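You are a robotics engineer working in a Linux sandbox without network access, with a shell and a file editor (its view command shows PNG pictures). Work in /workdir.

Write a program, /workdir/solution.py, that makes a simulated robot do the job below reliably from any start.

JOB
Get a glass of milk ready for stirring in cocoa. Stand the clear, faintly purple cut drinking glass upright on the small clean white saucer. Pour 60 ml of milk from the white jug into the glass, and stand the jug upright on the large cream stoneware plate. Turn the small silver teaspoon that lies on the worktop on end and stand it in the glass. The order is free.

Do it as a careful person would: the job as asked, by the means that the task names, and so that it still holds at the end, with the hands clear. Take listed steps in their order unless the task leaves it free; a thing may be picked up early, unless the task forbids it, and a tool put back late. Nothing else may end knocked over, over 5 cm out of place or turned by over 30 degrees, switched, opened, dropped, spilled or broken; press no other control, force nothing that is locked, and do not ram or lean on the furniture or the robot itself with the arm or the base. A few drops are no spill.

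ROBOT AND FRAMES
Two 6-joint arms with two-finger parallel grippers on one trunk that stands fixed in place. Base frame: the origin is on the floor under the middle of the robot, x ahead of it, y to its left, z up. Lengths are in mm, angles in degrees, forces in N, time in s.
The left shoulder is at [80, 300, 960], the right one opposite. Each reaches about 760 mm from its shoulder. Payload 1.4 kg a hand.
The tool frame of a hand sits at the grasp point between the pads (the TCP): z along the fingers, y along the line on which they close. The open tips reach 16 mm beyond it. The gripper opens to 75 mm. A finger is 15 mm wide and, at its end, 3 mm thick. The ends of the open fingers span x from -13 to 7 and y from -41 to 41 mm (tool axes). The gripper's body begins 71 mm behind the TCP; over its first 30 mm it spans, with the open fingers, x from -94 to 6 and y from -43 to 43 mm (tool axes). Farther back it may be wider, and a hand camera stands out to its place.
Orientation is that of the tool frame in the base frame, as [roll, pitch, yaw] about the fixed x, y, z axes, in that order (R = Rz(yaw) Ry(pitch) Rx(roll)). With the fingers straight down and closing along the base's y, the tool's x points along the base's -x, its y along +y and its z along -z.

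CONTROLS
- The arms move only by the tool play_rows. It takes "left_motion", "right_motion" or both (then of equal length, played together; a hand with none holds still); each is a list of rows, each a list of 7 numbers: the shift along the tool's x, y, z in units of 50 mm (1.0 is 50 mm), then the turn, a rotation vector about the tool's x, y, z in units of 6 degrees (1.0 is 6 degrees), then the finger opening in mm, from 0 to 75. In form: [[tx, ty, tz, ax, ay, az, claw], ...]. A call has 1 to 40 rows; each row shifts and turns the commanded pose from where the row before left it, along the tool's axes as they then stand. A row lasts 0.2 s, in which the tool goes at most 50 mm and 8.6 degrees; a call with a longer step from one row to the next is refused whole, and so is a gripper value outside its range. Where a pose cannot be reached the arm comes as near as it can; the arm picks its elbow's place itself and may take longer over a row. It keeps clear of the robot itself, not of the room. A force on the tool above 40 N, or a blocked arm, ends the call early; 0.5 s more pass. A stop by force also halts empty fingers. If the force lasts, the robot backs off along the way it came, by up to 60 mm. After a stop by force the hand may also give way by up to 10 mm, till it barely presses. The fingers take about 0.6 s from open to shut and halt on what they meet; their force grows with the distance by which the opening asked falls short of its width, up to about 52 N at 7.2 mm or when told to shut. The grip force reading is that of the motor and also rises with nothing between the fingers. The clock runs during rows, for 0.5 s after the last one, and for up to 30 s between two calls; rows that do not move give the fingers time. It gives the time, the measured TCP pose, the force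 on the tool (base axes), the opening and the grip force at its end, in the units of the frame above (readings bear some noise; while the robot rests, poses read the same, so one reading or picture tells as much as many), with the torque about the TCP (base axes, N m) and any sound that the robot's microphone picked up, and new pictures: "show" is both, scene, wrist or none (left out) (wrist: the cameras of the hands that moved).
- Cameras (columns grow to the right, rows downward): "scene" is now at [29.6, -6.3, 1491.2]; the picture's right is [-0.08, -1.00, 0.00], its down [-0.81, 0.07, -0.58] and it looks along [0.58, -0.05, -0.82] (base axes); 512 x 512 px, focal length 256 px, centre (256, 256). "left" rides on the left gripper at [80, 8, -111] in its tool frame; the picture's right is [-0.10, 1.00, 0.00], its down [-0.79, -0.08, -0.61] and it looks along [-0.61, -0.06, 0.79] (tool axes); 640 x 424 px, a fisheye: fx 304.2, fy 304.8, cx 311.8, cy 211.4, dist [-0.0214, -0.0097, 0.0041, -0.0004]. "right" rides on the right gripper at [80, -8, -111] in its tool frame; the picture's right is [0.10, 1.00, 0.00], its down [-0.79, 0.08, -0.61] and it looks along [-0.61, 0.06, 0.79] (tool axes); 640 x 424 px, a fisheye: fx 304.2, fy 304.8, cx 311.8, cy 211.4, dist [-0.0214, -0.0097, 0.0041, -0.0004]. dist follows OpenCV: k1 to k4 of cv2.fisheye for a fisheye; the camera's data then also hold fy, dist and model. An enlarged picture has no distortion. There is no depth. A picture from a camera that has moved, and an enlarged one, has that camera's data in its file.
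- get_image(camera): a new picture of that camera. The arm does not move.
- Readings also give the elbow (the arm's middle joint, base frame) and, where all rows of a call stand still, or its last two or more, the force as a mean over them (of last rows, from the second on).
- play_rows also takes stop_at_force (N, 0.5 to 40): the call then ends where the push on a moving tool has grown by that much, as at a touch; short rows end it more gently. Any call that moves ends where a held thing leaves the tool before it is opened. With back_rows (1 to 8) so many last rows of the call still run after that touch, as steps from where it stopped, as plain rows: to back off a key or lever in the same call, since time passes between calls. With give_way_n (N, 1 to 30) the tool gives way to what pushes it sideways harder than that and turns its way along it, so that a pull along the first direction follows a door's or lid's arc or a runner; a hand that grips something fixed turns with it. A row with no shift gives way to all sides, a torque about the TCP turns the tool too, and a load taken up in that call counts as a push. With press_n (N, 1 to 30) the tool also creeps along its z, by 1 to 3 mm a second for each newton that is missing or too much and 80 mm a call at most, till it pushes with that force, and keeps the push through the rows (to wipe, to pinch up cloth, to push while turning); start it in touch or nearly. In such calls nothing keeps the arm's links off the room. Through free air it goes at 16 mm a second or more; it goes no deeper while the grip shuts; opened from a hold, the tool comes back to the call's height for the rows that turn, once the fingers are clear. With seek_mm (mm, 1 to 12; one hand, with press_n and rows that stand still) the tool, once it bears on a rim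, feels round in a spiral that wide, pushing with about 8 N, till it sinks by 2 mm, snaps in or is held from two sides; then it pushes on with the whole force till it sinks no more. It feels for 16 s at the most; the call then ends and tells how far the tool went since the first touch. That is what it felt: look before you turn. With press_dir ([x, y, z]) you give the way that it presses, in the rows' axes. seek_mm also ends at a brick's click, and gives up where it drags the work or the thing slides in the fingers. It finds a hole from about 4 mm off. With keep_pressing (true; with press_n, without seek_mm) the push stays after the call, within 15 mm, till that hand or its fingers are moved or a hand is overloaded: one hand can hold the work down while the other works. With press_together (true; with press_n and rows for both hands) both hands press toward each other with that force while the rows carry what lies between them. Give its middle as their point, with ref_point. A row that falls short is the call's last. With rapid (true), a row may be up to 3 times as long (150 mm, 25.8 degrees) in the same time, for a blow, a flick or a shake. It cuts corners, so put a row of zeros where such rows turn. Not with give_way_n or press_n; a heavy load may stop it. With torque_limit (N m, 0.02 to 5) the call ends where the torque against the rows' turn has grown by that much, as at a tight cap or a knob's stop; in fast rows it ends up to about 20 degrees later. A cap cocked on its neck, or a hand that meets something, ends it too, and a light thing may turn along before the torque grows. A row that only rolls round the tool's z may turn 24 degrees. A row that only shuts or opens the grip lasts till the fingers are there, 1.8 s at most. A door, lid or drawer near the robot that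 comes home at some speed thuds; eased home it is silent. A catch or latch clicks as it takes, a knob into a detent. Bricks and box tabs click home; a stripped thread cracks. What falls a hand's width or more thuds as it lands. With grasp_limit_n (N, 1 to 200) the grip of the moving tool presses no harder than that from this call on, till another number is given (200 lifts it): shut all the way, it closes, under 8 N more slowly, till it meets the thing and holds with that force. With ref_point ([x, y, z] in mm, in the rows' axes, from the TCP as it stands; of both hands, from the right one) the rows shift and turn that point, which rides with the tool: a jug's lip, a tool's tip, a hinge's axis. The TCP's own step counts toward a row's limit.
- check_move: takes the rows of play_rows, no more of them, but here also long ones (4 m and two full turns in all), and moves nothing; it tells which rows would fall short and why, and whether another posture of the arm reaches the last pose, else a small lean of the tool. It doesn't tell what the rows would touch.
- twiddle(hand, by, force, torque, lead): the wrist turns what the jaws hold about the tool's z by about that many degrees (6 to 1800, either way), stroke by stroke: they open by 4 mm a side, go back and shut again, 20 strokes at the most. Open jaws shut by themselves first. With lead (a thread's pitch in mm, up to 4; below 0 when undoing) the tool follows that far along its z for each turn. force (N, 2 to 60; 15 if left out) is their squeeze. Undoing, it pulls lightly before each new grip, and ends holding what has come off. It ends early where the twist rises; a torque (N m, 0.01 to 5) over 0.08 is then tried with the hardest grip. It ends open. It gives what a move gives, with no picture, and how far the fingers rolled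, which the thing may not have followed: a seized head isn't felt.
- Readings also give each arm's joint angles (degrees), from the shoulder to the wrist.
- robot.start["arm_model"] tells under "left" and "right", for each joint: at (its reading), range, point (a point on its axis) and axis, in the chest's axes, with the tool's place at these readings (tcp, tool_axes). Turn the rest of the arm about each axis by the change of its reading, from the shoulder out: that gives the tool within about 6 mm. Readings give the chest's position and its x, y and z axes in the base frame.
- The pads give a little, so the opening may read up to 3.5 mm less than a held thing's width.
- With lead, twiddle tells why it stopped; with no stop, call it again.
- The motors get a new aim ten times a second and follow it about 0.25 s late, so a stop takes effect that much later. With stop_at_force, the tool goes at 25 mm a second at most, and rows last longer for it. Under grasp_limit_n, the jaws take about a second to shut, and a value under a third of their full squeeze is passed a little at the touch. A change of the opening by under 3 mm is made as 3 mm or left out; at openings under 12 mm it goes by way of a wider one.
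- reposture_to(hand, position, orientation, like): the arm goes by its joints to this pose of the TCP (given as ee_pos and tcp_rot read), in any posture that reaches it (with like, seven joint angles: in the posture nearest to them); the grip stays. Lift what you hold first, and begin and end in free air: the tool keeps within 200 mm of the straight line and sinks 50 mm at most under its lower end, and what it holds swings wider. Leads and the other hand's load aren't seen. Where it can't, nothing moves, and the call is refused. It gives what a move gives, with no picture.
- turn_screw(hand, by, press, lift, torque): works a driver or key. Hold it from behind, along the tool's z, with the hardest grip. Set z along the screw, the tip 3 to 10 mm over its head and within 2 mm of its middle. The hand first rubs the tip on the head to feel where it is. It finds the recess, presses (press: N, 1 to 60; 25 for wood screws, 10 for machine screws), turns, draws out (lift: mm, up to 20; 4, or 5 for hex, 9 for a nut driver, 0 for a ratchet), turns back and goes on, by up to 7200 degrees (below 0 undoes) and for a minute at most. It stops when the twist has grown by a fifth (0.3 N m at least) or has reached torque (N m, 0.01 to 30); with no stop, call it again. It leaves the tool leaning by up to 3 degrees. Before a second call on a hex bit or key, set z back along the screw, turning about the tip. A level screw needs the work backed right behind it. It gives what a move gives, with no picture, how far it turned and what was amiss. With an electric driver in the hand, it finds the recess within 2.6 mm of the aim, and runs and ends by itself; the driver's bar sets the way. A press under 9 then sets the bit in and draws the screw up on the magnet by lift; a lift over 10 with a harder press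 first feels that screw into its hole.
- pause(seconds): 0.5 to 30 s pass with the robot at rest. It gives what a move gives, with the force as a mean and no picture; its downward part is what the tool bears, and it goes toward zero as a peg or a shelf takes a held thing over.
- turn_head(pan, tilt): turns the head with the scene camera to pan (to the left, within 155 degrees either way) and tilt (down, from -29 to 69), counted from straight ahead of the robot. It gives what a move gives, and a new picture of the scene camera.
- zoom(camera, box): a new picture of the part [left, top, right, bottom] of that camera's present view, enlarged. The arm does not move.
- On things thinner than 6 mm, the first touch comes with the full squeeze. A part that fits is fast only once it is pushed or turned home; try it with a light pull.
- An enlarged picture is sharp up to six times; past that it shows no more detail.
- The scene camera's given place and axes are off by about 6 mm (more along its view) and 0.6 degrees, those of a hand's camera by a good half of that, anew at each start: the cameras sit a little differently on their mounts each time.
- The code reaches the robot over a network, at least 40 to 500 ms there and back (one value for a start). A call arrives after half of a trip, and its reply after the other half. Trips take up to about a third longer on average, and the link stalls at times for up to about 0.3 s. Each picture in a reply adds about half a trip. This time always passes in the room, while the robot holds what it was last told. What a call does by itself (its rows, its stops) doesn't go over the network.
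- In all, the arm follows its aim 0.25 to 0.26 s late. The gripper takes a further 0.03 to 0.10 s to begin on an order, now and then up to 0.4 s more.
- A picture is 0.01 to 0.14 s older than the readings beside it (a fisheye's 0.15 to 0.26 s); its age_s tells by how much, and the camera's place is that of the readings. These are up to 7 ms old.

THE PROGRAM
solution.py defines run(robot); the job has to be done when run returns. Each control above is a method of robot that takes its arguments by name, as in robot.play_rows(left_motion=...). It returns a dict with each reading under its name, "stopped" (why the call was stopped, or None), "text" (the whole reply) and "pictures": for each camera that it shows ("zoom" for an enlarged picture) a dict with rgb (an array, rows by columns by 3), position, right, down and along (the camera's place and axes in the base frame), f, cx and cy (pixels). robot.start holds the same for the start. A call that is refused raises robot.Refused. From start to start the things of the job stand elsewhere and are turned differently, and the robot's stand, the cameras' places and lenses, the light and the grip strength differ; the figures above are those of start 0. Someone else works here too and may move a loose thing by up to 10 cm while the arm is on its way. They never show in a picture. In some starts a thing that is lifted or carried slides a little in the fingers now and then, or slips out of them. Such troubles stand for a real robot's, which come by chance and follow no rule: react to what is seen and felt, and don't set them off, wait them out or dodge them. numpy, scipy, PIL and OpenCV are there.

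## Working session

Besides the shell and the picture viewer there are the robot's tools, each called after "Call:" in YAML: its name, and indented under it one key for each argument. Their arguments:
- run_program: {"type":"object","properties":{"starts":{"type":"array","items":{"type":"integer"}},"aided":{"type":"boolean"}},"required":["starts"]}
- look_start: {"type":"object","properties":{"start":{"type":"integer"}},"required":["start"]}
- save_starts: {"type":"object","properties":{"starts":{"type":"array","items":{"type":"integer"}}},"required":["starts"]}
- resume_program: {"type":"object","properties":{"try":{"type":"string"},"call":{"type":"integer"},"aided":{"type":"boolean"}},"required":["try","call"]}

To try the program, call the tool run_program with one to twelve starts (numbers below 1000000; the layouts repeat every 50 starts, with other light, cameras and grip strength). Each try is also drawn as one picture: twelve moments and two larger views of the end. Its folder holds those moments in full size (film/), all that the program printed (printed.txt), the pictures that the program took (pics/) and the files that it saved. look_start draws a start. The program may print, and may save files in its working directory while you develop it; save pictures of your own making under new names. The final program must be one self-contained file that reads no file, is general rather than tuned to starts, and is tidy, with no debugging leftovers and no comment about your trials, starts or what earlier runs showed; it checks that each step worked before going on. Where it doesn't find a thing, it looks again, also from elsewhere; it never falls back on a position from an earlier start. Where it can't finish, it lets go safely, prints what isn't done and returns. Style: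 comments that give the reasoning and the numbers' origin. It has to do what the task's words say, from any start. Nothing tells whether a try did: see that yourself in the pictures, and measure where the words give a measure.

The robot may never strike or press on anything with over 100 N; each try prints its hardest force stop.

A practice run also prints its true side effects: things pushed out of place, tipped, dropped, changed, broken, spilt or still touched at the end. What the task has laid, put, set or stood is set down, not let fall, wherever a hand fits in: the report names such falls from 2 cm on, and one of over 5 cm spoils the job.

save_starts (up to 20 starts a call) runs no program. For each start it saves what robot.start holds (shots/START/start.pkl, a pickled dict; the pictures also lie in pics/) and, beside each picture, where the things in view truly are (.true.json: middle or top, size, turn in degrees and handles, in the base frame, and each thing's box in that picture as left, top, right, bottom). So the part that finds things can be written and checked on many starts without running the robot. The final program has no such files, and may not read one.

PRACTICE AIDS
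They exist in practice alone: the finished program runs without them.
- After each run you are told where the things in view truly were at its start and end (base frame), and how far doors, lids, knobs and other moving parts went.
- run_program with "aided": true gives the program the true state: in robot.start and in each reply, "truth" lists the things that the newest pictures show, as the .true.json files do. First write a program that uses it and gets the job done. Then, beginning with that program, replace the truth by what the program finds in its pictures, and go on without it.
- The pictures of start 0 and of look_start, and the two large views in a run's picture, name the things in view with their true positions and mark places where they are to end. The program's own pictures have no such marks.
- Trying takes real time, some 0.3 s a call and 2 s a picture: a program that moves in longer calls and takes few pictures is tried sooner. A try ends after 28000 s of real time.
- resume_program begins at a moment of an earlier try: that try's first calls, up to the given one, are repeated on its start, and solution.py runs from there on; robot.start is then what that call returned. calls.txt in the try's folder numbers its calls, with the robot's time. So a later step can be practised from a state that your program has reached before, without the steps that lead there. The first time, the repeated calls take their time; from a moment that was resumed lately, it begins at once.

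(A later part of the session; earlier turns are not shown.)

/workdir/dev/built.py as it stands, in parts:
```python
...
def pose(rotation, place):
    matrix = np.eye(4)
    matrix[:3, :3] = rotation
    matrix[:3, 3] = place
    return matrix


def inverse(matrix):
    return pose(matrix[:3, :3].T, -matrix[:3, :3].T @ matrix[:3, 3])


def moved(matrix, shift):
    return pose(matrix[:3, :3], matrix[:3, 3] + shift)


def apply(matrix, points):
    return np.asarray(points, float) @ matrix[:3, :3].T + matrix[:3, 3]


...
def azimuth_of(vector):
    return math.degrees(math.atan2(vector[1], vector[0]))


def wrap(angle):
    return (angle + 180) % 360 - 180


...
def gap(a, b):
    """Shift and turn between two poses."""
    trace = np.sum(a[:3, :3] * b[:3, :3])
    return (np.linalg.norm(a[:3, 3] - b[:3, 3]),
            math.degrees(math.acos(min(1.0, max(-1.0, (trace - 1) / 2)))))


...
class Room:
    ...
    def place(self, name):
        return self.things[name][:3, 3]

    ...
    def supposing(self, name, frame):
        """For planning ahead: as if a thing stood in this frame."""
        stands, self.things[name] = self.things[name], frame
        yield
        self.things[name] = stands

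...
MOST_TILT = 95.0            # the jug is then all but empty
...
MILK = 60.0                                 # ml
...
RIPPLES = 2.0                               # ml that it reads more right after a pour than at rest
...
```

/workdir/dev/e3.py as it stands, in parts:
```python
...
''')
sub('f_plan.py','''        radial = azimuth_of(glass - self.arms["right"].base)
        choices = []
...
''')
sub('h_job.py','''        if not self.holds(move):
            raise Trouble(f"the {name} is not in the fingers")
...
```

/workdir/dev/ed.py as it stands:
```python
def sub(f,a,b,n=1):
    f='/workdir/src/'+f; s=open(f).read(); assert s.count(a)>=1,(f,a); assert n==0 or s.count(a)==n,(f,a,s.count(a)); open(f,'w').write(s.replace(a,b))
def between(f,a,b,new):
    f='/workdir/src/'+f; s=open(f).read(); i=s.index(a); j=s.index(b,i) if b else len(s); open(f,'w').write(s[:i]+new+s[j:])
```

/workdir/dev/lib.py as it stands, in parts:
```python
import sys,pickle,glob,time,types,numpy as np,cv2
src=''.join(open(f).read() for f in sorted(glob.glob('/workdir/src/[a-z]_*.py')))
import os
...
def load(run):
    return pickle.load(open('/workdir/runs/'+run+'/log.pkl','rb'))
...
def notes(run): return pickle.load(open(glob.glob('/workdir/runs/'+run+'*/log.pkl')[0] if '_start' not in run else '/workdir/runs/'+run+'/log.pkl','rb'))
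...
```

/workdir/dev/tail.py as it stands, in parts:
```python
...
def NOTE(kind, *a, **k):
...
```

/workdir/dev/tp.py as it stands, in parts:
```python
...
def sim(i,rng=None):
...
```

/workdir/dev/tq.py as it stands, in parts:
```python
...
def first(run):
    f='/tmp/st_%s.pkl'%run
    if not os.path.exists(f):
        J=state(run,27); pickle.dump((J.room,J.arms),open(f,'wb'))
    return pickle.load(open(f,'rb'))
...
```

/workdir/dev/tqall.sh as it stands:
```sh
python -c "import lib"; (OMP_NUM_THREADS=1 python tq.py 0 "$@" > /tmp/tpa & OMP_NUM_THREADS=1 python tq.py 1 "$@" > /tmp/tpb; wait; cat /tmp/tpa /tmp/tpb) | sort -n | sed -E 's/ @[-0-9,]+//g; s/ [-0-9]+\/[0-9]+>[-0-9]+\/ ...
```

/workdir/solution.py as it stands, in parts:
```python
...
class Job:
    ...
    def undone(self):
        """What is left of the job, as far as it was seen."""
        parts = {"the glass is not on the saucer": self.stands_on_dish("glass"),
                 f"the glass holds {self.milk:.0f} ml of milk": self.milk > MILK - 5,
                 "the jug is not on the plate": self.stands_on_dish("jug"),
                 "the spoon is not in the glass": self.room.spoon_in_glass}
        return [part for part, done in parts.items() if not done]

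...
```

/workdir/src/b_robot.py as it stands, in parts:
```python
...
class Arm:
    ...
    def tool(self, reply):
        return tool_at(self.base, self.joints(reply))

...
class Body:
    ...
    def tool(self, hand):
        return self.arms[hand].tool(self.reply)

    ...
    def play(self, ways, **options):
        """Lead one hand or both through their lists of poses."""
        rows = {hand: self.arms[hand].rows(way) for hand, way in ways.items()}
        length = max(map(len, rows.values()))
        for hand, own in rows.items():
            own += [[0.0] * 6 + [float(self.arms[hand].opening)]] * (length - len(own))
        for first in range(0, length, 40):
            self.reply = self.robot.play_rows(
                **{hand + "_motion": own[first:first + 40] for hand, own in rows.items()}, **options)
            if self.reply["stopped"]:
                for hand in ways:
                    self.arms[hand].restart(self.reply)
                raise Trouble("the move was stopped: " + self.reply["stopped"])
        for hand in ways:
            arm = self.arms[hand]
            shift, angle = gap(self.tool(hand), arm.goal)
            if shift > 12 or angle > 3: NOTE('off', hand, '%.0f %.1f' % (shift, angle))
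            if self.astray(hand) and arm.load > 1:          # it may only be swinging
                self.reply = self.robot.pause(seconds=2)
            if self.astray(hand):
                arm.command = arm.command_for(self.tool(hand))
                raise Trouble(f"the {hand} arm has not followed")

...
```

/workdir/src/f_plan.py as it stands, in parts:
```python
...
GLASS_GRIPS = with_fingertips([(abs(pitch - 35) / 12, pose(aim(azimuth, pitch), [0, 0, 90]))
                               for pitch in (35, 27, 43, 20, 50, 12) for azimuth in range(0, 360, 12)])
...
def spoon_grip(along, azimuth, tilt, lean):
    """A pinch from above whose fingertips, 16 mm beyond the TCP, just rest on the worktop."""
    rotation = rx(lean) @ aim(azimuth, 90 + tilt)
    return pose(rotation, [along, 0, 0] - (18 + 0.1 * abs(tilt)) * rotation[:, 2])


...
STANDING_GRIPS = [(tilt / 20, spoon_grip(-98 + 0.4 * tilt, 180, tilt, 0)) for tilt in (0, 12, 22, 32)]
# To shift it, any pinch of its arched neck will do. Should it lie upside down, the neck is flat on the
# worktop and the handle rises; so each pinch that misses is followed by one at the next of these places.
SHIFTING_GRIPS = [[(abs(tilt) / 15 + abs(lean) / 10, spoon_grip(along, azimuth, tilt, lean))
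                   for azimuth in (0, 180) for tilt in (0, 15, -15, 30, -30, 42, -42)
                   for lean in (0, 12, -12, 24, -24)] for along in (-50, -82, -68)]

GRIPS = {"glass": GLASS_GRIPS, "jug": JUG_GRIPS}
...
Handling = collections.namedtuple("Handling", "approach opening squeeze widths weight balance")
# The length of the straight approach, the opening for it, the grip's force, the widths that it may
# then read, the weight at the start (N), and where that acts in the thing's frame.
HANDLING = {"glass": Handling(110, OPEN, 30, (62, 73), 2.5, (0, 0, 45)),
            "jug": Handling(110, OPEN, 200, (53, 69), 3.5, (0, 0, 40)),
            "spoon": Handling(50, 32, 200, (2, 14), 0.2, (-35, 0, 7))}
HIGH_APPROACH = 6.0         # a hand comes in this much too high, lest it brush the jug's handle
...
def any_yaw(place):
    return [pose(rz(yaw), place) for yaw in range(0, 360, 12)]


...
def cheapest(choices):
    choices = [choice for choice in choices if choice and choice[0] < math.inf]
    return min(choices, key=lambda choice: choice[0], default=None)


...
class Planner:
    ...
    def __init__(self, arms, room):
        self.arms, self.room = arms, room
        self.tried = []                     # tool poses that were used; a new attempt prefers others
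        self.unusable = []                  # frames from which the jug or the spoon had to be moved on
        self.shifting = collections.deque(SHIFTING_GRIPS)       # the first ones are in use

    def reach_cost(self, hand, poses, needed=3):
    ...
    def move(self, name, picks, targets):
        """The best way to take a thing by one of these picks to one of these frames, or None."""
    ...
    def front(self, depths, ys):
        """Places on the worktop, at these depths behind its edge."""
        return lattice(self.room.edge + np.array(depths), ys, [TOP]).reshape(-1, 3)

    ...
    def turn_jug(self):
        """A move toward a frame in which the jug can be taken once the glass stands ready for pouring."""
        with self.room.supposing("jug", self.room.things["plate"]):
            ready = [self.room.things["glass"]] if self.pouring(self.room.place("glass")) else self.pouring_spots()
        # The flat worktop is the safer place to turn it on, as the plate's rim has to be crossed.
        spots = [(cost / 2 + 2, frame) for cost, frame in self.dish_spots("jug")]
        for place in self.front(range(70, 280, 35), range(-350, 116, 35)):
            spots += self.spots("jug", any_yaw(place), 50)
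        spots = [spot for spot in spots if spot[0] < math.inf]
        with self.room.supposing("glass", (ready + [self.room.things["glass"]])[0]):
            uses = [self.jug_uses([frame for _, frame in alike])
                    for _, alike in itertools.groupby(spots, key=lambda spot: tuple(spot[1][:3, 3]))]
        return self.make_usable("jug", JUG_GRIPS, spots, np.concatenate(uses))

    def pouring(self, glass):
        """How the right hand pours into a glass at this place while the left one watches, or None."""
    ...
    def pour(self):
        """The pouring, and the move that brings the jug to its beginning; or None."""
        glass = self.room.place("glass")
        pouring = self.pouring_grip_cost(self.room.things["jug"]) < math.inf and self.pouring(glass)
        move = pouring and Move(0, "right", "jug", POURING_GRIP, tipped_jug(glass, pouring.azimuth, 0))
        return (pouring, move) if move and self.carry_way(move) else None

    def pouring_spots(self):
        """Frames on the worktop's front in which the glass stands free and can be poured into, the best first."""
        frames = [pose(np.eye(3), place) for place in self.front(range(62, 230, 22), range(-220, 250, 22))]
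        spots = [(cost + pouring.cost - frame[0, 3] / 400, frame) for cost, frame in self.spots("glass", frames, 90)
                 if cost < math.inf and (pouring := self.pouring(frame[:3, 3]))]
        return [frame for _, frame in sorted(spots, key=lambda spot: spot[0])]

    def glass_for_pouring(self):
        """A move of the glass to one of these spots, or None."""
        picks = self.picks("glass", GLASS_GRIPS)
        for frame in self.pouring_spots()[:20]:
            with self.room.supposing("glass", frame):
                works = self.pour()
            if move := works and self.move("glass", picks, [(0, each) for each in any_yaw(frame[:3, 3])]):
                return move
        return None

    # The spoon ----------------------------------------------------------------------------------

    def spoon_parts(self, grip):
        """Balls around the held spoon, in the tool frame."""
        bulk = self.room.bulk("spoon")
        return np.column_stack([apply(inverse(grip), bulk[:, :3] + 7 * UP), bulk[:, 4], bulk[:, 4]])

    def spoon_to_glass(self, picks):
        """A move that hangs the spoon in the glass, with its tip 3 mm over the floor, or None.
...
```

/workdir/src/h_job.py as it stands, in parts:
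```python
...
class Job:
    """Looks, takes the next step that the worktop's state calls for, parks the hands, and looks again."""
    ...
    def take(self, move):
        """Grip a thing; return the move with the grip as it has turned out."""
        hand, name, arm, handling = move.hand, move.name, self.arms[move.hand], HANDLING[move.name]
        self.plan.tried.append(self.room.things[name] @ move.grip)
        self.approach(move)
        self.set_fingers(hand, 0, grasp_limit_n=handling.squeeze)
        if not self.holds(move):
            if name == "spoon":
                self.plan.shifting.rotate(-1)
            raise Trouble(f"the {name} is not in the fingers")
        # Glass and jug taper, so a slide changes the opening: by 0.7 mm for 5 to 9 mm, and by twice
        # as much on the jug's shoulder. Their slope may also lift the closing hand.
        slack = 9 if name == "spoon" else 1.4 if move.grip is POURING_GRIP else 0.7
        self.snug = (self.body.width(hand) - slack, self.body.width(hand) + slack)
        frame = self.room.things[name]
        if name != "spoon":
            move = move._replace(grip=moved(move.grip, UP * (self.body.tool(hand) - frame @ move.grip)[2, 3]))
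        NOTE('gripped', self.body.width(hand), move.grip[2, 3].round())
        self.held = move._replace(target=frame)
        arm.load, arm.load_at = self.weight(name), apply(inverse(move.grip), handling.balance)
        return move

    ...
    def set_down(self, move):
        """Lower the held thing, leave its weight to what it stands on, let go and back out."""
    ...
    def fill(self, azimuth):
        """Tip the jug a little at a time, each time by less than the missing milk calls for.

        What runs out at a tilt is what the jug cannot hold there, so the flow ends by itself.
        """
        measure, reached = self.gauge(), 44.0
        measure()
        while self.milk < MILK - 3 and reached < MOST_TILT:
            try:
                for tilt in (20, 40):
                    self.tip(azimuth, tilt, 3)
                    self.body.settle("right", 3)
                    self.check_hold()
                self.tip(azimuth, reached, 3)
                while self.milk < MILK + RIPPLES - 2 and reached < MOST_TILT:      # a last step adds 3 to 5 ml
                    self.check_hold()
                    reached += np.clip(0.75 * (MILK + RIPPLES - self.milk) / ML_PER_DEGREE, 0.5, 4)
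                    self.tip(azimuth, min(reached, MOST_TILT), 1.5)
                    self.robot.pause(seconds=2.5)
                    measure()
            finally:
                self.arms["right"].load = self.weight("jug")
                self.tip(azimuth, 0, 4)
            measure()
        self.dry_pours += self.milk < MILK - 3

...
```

```bash
cd /workdir/dev; cat > e4.py <<'E'
from ed import *
between('f_plan.py','    def pouring_spots(self):','    # The spoon ---','''    def pouring_spots(self):
        """Spots on the worktop's front where the glass stands free and can be poured into, the best first."""
        frames = [pose(np.eye(3), place) for place in self.front(range(62, 230, 22), range(-220, 250, 22))]
        spots = [(cost + pouring.cost - (frame[0, 3] - self.room.edge) / 400, frame)
                 for cost, frame in self.spots("glass", frames, 90)
                 if cost < math.inf and (pouring := self.pouring(frame[:3, 3]))]
        return sorted(spots, key=lambda spot: spot[0])

    def glass_for_pouring(self):
        """A move of the glass to one of these spots, or None."""
        picks, best = self.picks("glass", GLASS_GRIPS), None
        for cost, frame in self.pouring_spots()[:24]:
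            if best and best.cost < cost + 4:           # an easy move costs that much
                break
            with self.room.supposing("glass", frame):
                works = self.pour()
            targets = [(cost, each) for each in any_yaw(frame[:3, 3])]
            best = cheapest([best, works and self.move("glass", picks, targets)])
        return best

''')
sub('f_plan.py','''            ready = [self.room.things["glass"]] if self.pouring(self.room.place("glass")) else self.pouring_spots()
''','''            ready = [] if self.pouring(self.room.place("glass")) else self.pouring_spots()
''')
sub('f_plan.py','''self.room.supposing("glass", (ready + [self.room.things["glass"]])[0]):''','''self.room.supposing("glass", ready[0][1] if ready else self.room.things["glass"]):''')
E
python e4.py; python -c "import lib"; (OMP_NUM_THREADS=1 python - <<'E' &
import tp
for i in (0,11,7): print(i,tp.sim(i),flush=True)
E
OMP_NUM_THREADS=1 python - <<'E'
import tp
for i in (34,24,8): print(i,tp.sim(i),flush=True)
E
wait) | cut -c1-260
```

```text
34  jR[5.4 -37/38>46/38 @504,35] gL[8.4 -24/35>8/35 @518,-154] POUR[2.8 g0.0 w-14] sL[4.4 74/90>-5/0 @522,-159]t0 gL[3.7 8/26>-8/26 @647,-1] OK 8s
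0  jR[4.1 -12/38>3/38 @454,-210] gL[7.9 -33/26>3/26 @578,-132] POUR[2.3 g0.0 w-14] sL[6.4 44/75>-67/75 @482,151] sL[1.4 -72/78>0/12 @583,-136]t12 gR[3.2 -17/35>-31/35 @521,-19] OK 13s
24  jR[6.6 -20/29>32/29 @580,-480]P gL[6.2 -38/26>0/26 @496,-198] POUR[1.3 g0.0 w-25] sL[9.6 -27/57>-42/57 @512,101] sL[1.5 -66/78>-1/12 @500,-203]t12 gR[3.3 10/35>-4/35 @611,3] OK 8s
11  jR[6.1 -38/20>36/20 @454,-210] gL[4.8 20/35>28/35 @446,88] POUR[1.6 g0.0 w-55] sL[6.2 -31/59>-64/59 @490,203] sL[1.1 -69/78>-1/12 @452,84]t12 gL[3.2 28/35>38/35 @473,-32] OK 8s
8  jR[13.5 -17/38>46/38 @554,-105] jR[8.3 -48/38>36/38 @630,-330]P gL[4.8 -41/35>0/35 @546,-66] POUR[1.4 g0.0 w-65] sL[9.2 -22/48>-65/48 @570,203] sL[2.4 -69/68>-3/22 @551,-70]t22 gR[5.9 -1/12>0/12 @725,4] OK 7s
7  jR[6.1 28/38>7/38 @630,-330]P gL[5.2 -11/35>2/35 @546,-88] POUR[1.3 g0.0 w-65] sL[10.1 43/70>22/70 @578,342] sL[3.1 65/68>-1/22 @551,-92]t22 gL[3.1 2/35>-21/35 @639,153] OK 6s
```

```bash
cd /workdir/runs; sed -n 1,45p 028_start52/notes.txt | grep -v 'find [psg]' | cut -c1-130; grep -B12 -A3 'out of reach' 028_start8/notes.txt | grep -v -E 'wall|milk' | cut -c1-120
```

```text
23 t64 cal (array([-0.1, -0.4, -0.1, -5.7,  0.9, -2.8]), array([ 36.9, 301. , 963.9])) (array([ 0.1, -0.1, -0.1, -4.2, -1.4,  1.7]
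26 t64 find jug 0.89 [750. -57. 900.] err [-2.  -0.6  0. ] -0 
26 t64 == shift jug right 16.8 [ 578. -327.  908.]
28 t88 confirm jug 0.50 [750. -58. 897.] err [-1.8 -1.3 -2.7] -0 moved [ 0.2 -0.7] rival 0.50
30 t90 confirm jug 0.42 [750. -58. 896.] err [-2.  -1.  -3.6] 0 moved [-0.2  0.2] rival 0.42
36 t98 at grip jug right [ 0.6  0.7 -7.7] 0.3 w 75.0
37 t100 gripped 60.3 81.0
38 t102 off right 15 0.2
38 t102 leg 60.3 [  1.3   1.5 -14.9]
40 t106 leg 59.4 [ 1.8  0.6 -2.2]
40 t106 TROUBLE the jug has slid in the fingers
40 t106 == recover
41 t108 leg 59.4 [ 0.9  1.9 -3.7]
42 t112 leg 59.4 [-0.9  2.1  8.9]
44 t115 off right 15 1.9
44 t115 leg 59.4 [ -2.   -0.3 -15. ]
45 t116 off right 22 2.6
48 t119 off right 12 1.1
55 t128 off right 15 2.1
55 t128 at set jug right [ -4.7  -2.1 -16.4] 2.1 w 59.4
57 t132 off right 12 1.3
64 t140 find jug 1.13 [740. -60. 900.] err [-1.3 -1.1  0. ] -1 
64 t140 == shift jug right 15.2 [ 586. -105.  900.]
66 t156 confirm jug 0.37 [740. -60. 899.] err [-1.1 -1.8 -1.3] -2 moved [ 0.2 -0.7] rival 0.37
68 t159 confirm jug 0.33 [740. -62. 896.] err [-0.8 -3.5 -4.3] -0 moved [ 0.4 -1.7] rival 0.33
73 t166 at grip jug right [ 0.1  1.  -0.8] 0.7 w 75.0
74 t168 gripped 60.7 89.0
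75 t169 off right 14 0.4
75 t169 leg 60.7 [  2.9   0.9 -14. ]
77 t174 leg 60.7 [ 1.  -0.2 -2.1]
78 t176 leg 60.7 [ 1.6 -0.3 -0.4]
79 t177 leg 60.7 [ 1.6 -0.1 -0.5]
81 t179 at set jug right [-0.1 -0.7  2. ] 0.3 w 60.7
88 t188 find jug 1.10 [ 590. -106.  900.] err [0. 0. 0.] -0 
160 t327 TROUBLE the plate is out of reach
160 t327 == recover
161 t330 leg 61.8 [-0.5  0.1  2.3]
162 t334 leg 61.8 [ 1.  -0.  -1.7]
```

```bash
cd /workdir/dev; cat > final.py <<'E'
import re,glob,ast,collections,sys
src=''.join(open(f).read() for f in sorted(glob.glob('/workdir/src/[a-z]_*.py')))
src=src.replace("            shift, angle = gap(self.tool(hand), arm.goal)\n            if shift > 12","            if shift > 12")
src=''.join(l for l in src.splitlines(True) if 'NOTE(' not in l)
open('/workdir/dev/final_build.py','w').write(src)
tree=ast.parse(src)
loads=collections.Counter(); defs=[]
for n in ast.walk(tree):
    if isinstance(n,ast.Name) and isinstance(n.ctx,ast.Load): loads[n.id]+=1
    if isinstance(n,ast.Attribute) and isinstance(n.ctx,ast.Load): loads[n.attr]+=1
for n in ast.walk(tree):
    if isinstance(n,(ast.FunctionDef,ast.ClassDef)): defs.append(n.name)
    if isinstance(n,ast.Name) and isinstance(n.ctx,ast.Store): defs.append(n.id)
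    if isinstance(n,ast.Attribute) and isinstance(n.ctx,ast.Store): defs.append(n.attr)
    if isinstance(n,(ast.Import,ast.ImportFrom)): defs+=[a.asname or a.name for a in n.names]
print('unused',sorted({d for d in defs if not loads[d]}))
for f in ast.walk(tree):
    if isinstance(f,ast.FunctionDef):
        L={n.id for n in ast.walk(f) if isinstance(n,ast.Name) and isinstance(n.ctx,ast.Load)}
        S_={n.id for n in ast.walk(f) if isinstance(n,ast.Name) and isinstance(n.ctx,ast.Store)}|{a.arg for a in f.args.args}
        u=S_-L-{'_','self'}
        if u: print('local unused',f.name,u)
import builtins
names=set(defs)|set(dir(builtins))|{a.arg for f in ast.walk(tree) if isinstance(f,(ast.FunctionDef,ast.Lambda)) for a in f.args.args+[x for x in (f.args.vararg,f.args.kwarg) if x]}|{h.name for h in ast.walk(tree) if isinstance(h,ast.ExceptHandler)}
print('undefined',{n.id for n in ast.walk(tree) if isinstance(n,ast.Name) and n.id not in names})
print('lines',src.count('\n'),'long',[(i+1,len(l)) for i,l in enumerate(src.splitlines()) if len(l)>120])
E
python final.py
```

```text
unused ['_', '__init__']
local unused glass_look {'turned'}
local unused spoon_look {'eye'}
local unused saucer_look {'eye', 'turned'}
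local unused plate_look {'eye', 'turned'}
undefined set()
lines 2003 long [(1797, 122)]
```

```bash
cd /workdir/dev; python - <<'E'
from ed import *
sub('h_job.py','''                while self.milk < MILK + RIPPLES - 2 and reached < MOST_TILT:      # a last step adds 3 to 5 ml
''','''                while self.milk < MILK + RIPPLES - 2 and reached < MOST_TILT:       # a step adds 3 to 5 ml
''')
E
python final.py; sed -n 1797p final_build.py; sed -n 343,352p ../runs/028_start52/calls.txt | cut -c1-120
cat > res.py <<'E'


_init0 = Job.__init__
def _init1(self, robot):
    robot.start = dict(robot.start, pictures=robot.get_image(camera='scene')['pictures'])
    _init0(self, robot); self.milk = 60.0
Job.__init__ = _init1
E
bash mk.sh dev/res.py
```

```text
unused ['_', '__init__']
local unused glass_look {'turned'}
local unused spoon_look {'eye'}
local unused saucer_look {'turned', 'eye'}
local unused plate_look {'turned', 'eye'}
undefined set()
lines 2003 long [(1797, 122)]
                return self.set_down(move._replace(target=moved(move.target, (self.room.place(dish) - seen) * [1, 1, 0])))
343 662.9 s play_rows
344 664.7 s play_rows
345 668.1 s play_rows
346 669.1 s reposture_to
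347 669.4 s zoom
348 669.8 s zoom
349 670.2 s zoom
350 686.4 s play_rows
351 686.8 s get_image
352 688.5 s play_rows
2088 solution.py
```

```bash
cd /workdir/dev; python - <<'E'
from ed import *
sub('h_job.py','''                return self.set_down(move._replace(target=moved(move.target, (self.room.place(dish) - seen) * [1, 1, 0])))
''','''                correction = (self.room.place(dish) - seen) * [1, 1, 0]
                return self.set_down(move._replace(target=moved(move.target, correction)))
''')
E
python final.py | tail -1; bash mk.sh dev/res.py
```

```text
lines 2004 long []
2089 solution.py
```

Call:
resume_program:
  try: "028_start52"
  call: 346
  aided: true

```text
start 52: the program ran to its end; ended at 1282 s after 259 calls; force stops 0; side effects: none; picture: runs/029_start52/film.png
truly, at the start (base frame, mm): drinking glass middle [630.0, 335.0, 955.0], turned 12.0 degrees; saucer middle [568.0, 77.0, 910.0], turned 163.0 degrees; milk jug middle [732.0, -56.0, 950.0], turned 178.0 degrees; large stoneware plate middle [630.0, -330.0, 912.0], turned -90.0 degrees; teaspoon middle [544.0, 310.0, 907.0], turned 83.0 degrees; purple glass top [630.0, 335.0, 908.0], turned 12.0 degrees; dish brush middle [580.0, 650.0, 920.0], turned -90.0 degrees; notepad middle [797.0, -220.0, 904.0], turned -90.0 degrees; left crockery cupboard door middle [527.0, 393.0, 506.0], turned to 0.0 degrees (shut 0.0, open 108.0); mug middle [805.0, 232.0, 947.0], turned -115.0 degrees; mug middle [825.0, -390.0, 947.0], turned -120.0 degrees
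truly, at the end (base frame, mm): drinking glass middle [565.0, 76.0, 961.0], turned 14.0 degrees; saucer middle [568.0, 77.0, 910.0], turned 163.0 degrees; milk jug middle [621.0, -347.0, 958.0], turned -121.0 degrees; large stoneware plate middle [630.0, -330.0, 912.0], turned -90.0 degrees; teaspoon middle [565.0, 72.0, 976.0], turned 154.0 degrees; purple glass top [565.0, 76.0, 914.0], turned 14.0 degrees; dish brush middle [580.0, 650.0, 920.0], turned -90.0 degrees
truly, parts that move: left crockery cupboard door turns from 0 (shut) to 108 (open) degrees: 0 at the start, 0 to 0 on the way, 0 at the end; kitchen scale tare button slides from 0 (shut) to 2 (open) mm: -0 at the start, -0 to -0 on the way, -0 at the end; kettle switch turns from 0 (shut) to 14 (open) degrees: 0 at the start, 0 to 0 on the way, 0 at the end; kettle lid turns from 0 (shut) to 82 (open) degrees: -0 at the start, -0 to -0 on the way, -0 at the end
Trouble: the spoon is not in the fingers
Trouble: the spoon is not in the fingers
Trouble: the spoon is not in the fingers
Trouble: the spoon is not in the fingers
Trouble: the spoon is not in the fingers
Trouble: the spoon is not in the fingers
Trouble: the spoon is not in the fingers
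Trouble: the spoon is not in the fingers
Trouble: the spoon is not in the fingers
Done; the glass holds 60 ml of milk.
```

```bash
cd /workdir/dev; cat > t66.py <<'E'
from lib import *
L,N=notes(sys.argv[1]); ims=[]
for j,kind,a,k in N:
    if kind=='at grip' and a[0]=='spoon':
        c=[x for x in N if x[1]=='confirm' and x[0]<=j and x[2][0]=='spoon'][-1]; F=c[2][2]; t=c[3]['truth']
        G=inverse(F)@a[3]; n,kk,r=L[j+1]; h=a[1]
        print(j,h[0],'at',F[:2,3].round(),'yaw %.0f'%azimuth_of(F[:3,0]),'err',(F[:2,3]-t[0][:2]).round(),'%.0f'%wrap(azimuth_of(F[:3,0])-t[1]),'T',t[2],'tip',apply(G,[0,0,18]).round(),'z',G[:3,2],'off',(a[2]-a[3])[:3,3].round(),'w',r[h+'_grip_width'],'dz %.1f'%(r[h+'_ee_pos'][2]-L[j][2][h+'_ee_pos'][2]),'el',round(r[h+'_joint angles'][3]))
E
python t66.py 029_start52; grep -E '==' ../runs/029_start52/notes.txt | grep -v recover
```

```text
31 l at [502. 222.] yaw -156 err [-4.  3.] -4 T 176 tip [-50.  -1.   3.] z [-0.26  0.39 -0.88] off [-2.  2.  4.] w 0.0 dz -6.6 el 69
44 l at [500. 225.] yaw 174 err [-7.  7.] -5 T 176 tip [-85.   0.   1.] z [-0.5   0.35 -0.79] off [-4.  4.  4.] w 1.6 dz -3.7 el 62
58 l at [504. 228.] yaw 175 err [-6. -3.] 3 T 176 tip [-67.   1.   2.] z [-0.5  -0.18 -0.85] off [-7. -1.  0.] w 1.8 dz 1.5 el 64
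72 l at [507. 214.] yaw -176 err [-9.  4.] -2 T 176 tip [-52.   0.  -0.] z [-0.5   0.18 -0.85] off [-5.  1.  1.] w 0.0 dz -1.8 el 75
85 l at [511. 221.] yaw 179 err [-7.  6.] -5 T 176 tip [-85.   0.   1.] z [-0.5   0.35 -0.79] off [-3.  3.  4.] w 1.6 dz -4.2 el 60
98 l at [515. 229.] yaw 178 err [-6. -2.] 2 T 176 tip [-66.   1.   3.] z [-0.5  -0.18 -0.85] off [-1. -1.  0.] w 1.8 dz -0.2 el 56
113 l at [529. 247.] yaw 168 err [ 2. -1.] 2 T 13 tip [-47.  -1.   5.] z [-0.67  0.15 -0.73] off [-1.  2.  1.] w 4.5 dz -2.5 el 85
134 l at [556. 297.] yaw -96 err [ 8. -4.] 4 T 13 tip [-56.  -3.   7.] z [ 0.    0.41 -0.91] off [-4.  1.  4.] w 1.9 dz -2.2 el 83
146 l at [539. 304.] yaw -107 err [ 2. -2.] 3 T 13 tip [-81.  -1.   2.] z [-0.26  0.39 -0.88] off [-4. -1.  4.] w 0.0 dz -7.6 el 78
161 l at [532. 305.] yaw -125 err [0. 1.] 2 T 5 tip [-68.   0.   0.] z [-0.26  0.39 -0.88] off [-6. -1.  4.] w 5.7 dz -3.4 el 70
184 l at [583. 305.] yaw -85 err [6. 4.] 6 T 13 tip [-69.  -0.   0.] z [ 0.    0.41 -0.91] off [-6.  1.  4.] w 0.0 dz -7.5 el 72
199 l at [594. 297.] yaw -100 err [ 8. -5.] 4 T 13 tip [-56.  -3.   9.] z [ 0.    0.41 -0.91] off [-6.  0.  3.] w 5.1 dz -3.1 el 66
216 l at [575. 251.] yaw -63 err [ 1. -4.] -2 T 18 tip [-90.  -0.   3.] z [ 0.37 -0.   -0.93] off [-0.  1. -2.] w 7.2 dz -0.2 el 63
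27 t733 == shift spoon left 22.3 [549. 251. 900.]
39 t776 == shift spoon left 24.9 [556. 251. 900.]
52 t808 == shift spoon left 25.2 [560. 346. 900.]
66 t845 == shift spoon left 24.1 [545. 252. 900.]
80 t878 == shift spoon left 25.2 [551. 251. 900.]
93 t913 == shift spoon left 26.7 [560. 346. 900.]
106 t942 == shift spoon left 24.6 [545. 302. 900.]
129 t984 == shift spoon left 12.6 [578. 258. 900.]
142 t1016 == shift spoon left 22.5 [570. 301. 900.]
154 t1045 == shift spoon left 22.6 [574. 301. 900.]
177 t1092 == shift spoon left 11.4 [602. 312. 900.]
192 t1131 == shift spoon left 13.2 [578. 258. 900.]
212 t1177 == stand_spoon spoon left 4.4 [545. -92. 932.]
233 t1228 == shift glass left 3.2 [568.  77. 906.]
```

```bash
cd /workdir/dev; for d in ../runs/028_* ../runs/029_*; do tail -1 $d/notes.txt; done | tr '\n' ';'; cat > e5.py <<'E'
from ed import *
sub('f_plan.py','''# To shift it, any pinch of its arched neck will do. Should it lie upside down, the neck is flat on the
# worktop and the handle rises; so each pinch that misses is followed by one at the next of these places.
SHIFTING_GRIPS = [[(abs(tilt) / 15 + abs(lean) / 10, spoon_grip(along, azimuth, tilt, lean))
                   for azimuth in (0, 180) for tilt in (0, 15, -15, 30, -30, 42, -42)
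                   for lean in (0, 12, -12, 24, -24)] for along in (-50, -82, -68)]
''','''# To shift it, its arched neck may be pinched at a lean too. Should it lie upside down, the neck is flat
# on the worktop and the handle rises; so a pinch that misses is followed by one at the other place.
SHIFTING_GRIPS = [[(abs(tilt) / 15 + (lean / 12) ** 2, spoon_grip(along, azimuth, tilt, lean))
                   for azimuth in (0, 180) for tilt in (0, 15, -15, 30, -30, 42, -42)
                   for lean in (0, 12, -12, 24, -24)] for along in (-50, -78)]
''')
sub('f_plan.py','''        self.shifting = collections.deque(SHIFTING_GRIPS)       # the first ones are in use
''','''        self.shifting = list(SHIFTING_GRIPS)                    # the first ones are in use
''')
sub('h_job.py','self.plan.shifting.rotate(-1)','self.plan.shifting.reverse()')
sub('f_plan.py','''# then read, the weight at the start (N), and where that acts in the thing's frame.
''','''# then read, the weight at the start (N), and where that acts in the thing's frame. A pinch may turn
# the spoon on its edge, and then reads its thickness, under 2 mm.
''')
sub('f_plan.py','Handling(50, 32, 200, (2, 14),','Handling(50, 32, 200, (0.9, 14),')
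E
python e5.py; python final.py; python -c "import lib"; (OMP_NUM_THREADS=1 timeout 100 python - <<'E' &
import tp
for i in (8,17,32,14,19): print(i,tp.sim(i),flush=True)
E
OMP_NUM_THREADS=1 timeout 100 python - <<'E'
import tp
for i in (7,24,35,20,3,16): print(i,tp.sim(i),flush=True)
E
wait) | sed -E 's/ @[-0-9,]+//g; s/ [-0-9]+\/[0-9]+>[-0-9]+\/[0-9]+//g' | cut -c1-160; python - <<'E'
import pickle,glob,sys,numpy as np
sys.path.insert(0,'/workdir/dev'); import built
w=[]
for d in glob.glob('/workdir/runs/02[6-9]_*'):
    L,N=pickle.load(open(d+'/log.pkl','rb'))
    for n,k,r in L:
        for h in ('left','right'):
            if h+'_motion' in k and k[h+'_motion'][-1][6]==0 and r[h+'_grip_width']<3: w.append(r[h+'_grip_width'])
print(np.unique(np.round(w,1),return_counts=True))
E
```

```text
313 t570 end real 2965 cpu 117;218 t433 end real 2754 cpu 81;216 t412 end real 2510 cpu 90;300 t562 end real 3264 cpu 118;232 t441 end real 2938 cpu 85;192 t400 end real 2344 cpu 76;246 t410 end real 2745 cpu 83;346 t641 end real 3183 cpu 129;190 t343 end real 2406 cpu 71;412 t832 end real 3934 cpu 192;290 t592 end real 3157 cpu 104;245 t501 end real 2708 cpu 90;259 t1280 end real 2164 cpu 219;unused ['_', '__init__']
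local unused glass_look {'turned'}
local unused spoon_look {'eye'}
local unused saucer_look {'eye', 'turned'}
local unused plate_look {'eye', 'turned'}
undefined set()
lines 2005 long []
7  jR[6.1]P gL[5.2] POUR[1.3 g0.0 w-65] sL[9.9] sL[3.1]t22 gL[3.1] OK 10s
8  jR[13.5] jR[8.3]P gL[4.8] POUR[1.4 g0.0 w-65] sL[9.2] sL[2.4]t22 gR[5.9] OK 12s
17  jR[9.4]P gL[5.4] POUR[1.5 g0.0 w-14] sL[11.6] sL[2.4]t0 gL[3.1] OK 12s
24  jR[6.6]P gL[6.2] POUR[1.3 g0.0 w-25] sL[9.4] sL[1.5]t12 gR[3.3] OK 16s
35  gL[6.1] POUR[1.8 g3.0 w-55] sL[8.2] sL[1.0]t0 gL[3.8] OK 10s
32  jR[13.7] jR[8.1]P gL[5.6] POUR[1.5 g0.0 w-45] sL[12.5] sL[3.4]t22 gL[3.0] OK 14s
20  gL[4.3] POUR[1.3 g0.0 w-65] sL[6.6] sL[1.1]t0 gR[3.3] OK 11s
14  jR[3.8] gL[3.9] POUR[0.8 g0.0 w-65] sL[11.5] sL[3.1]t12 gL[3.1] OK 16s
19  jR[8.3]P gL[5.4] POUR[1.5 g0.0 w-45] sL[13.3] sL[2.8]t22 gL[3.2] OK 9s
3  jL[5.7] gL[3.2] POUR[0.9 g0.0 w-65] sL[7.8] sL[1.4]t12 gL[4.4] OK 18s
16  gL[5.5] jR[4.4] POUR[2.0 g0.0 w-45] sL[1.7]t0 gL[3.1] OK 4s
(array([0. , 1.6, 1.8, 1.9, 2. ]), array([21,  2,  2,  1,  1]))
```

```bash
cd /workdir; cp dev/final_build.py solution.py; python -m py_compile solution.py && grep -cE 'NOTE|truth|open\(|pickle' solution.py; cp -r src /tmp/src_v8; cp solution.py /tmp/final_v8.py; python - <<'E'
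import sys; sys.path.insert(0,'/workdir')
import solution as S, pickle
class R:
    start=pickle.load(open('/workdir/shots/0/start.pkl','rb'))
    class Refused(Exception): pass
J=S.Job(R()); print('ok', J.undone())
E
grep -n -A12 'for hand in ways:' solution.py | sed -n 14,30p
```

```text
0
ok ['the glass is not on the saucer', 'the glass holds 0 ml of milk', 'the jug is not on the plate', 'the spoon is not in the glass']
382-
383-        An arm that cannot follow is not stopped, and takes the next rows from where it has got to.
384-        """
```

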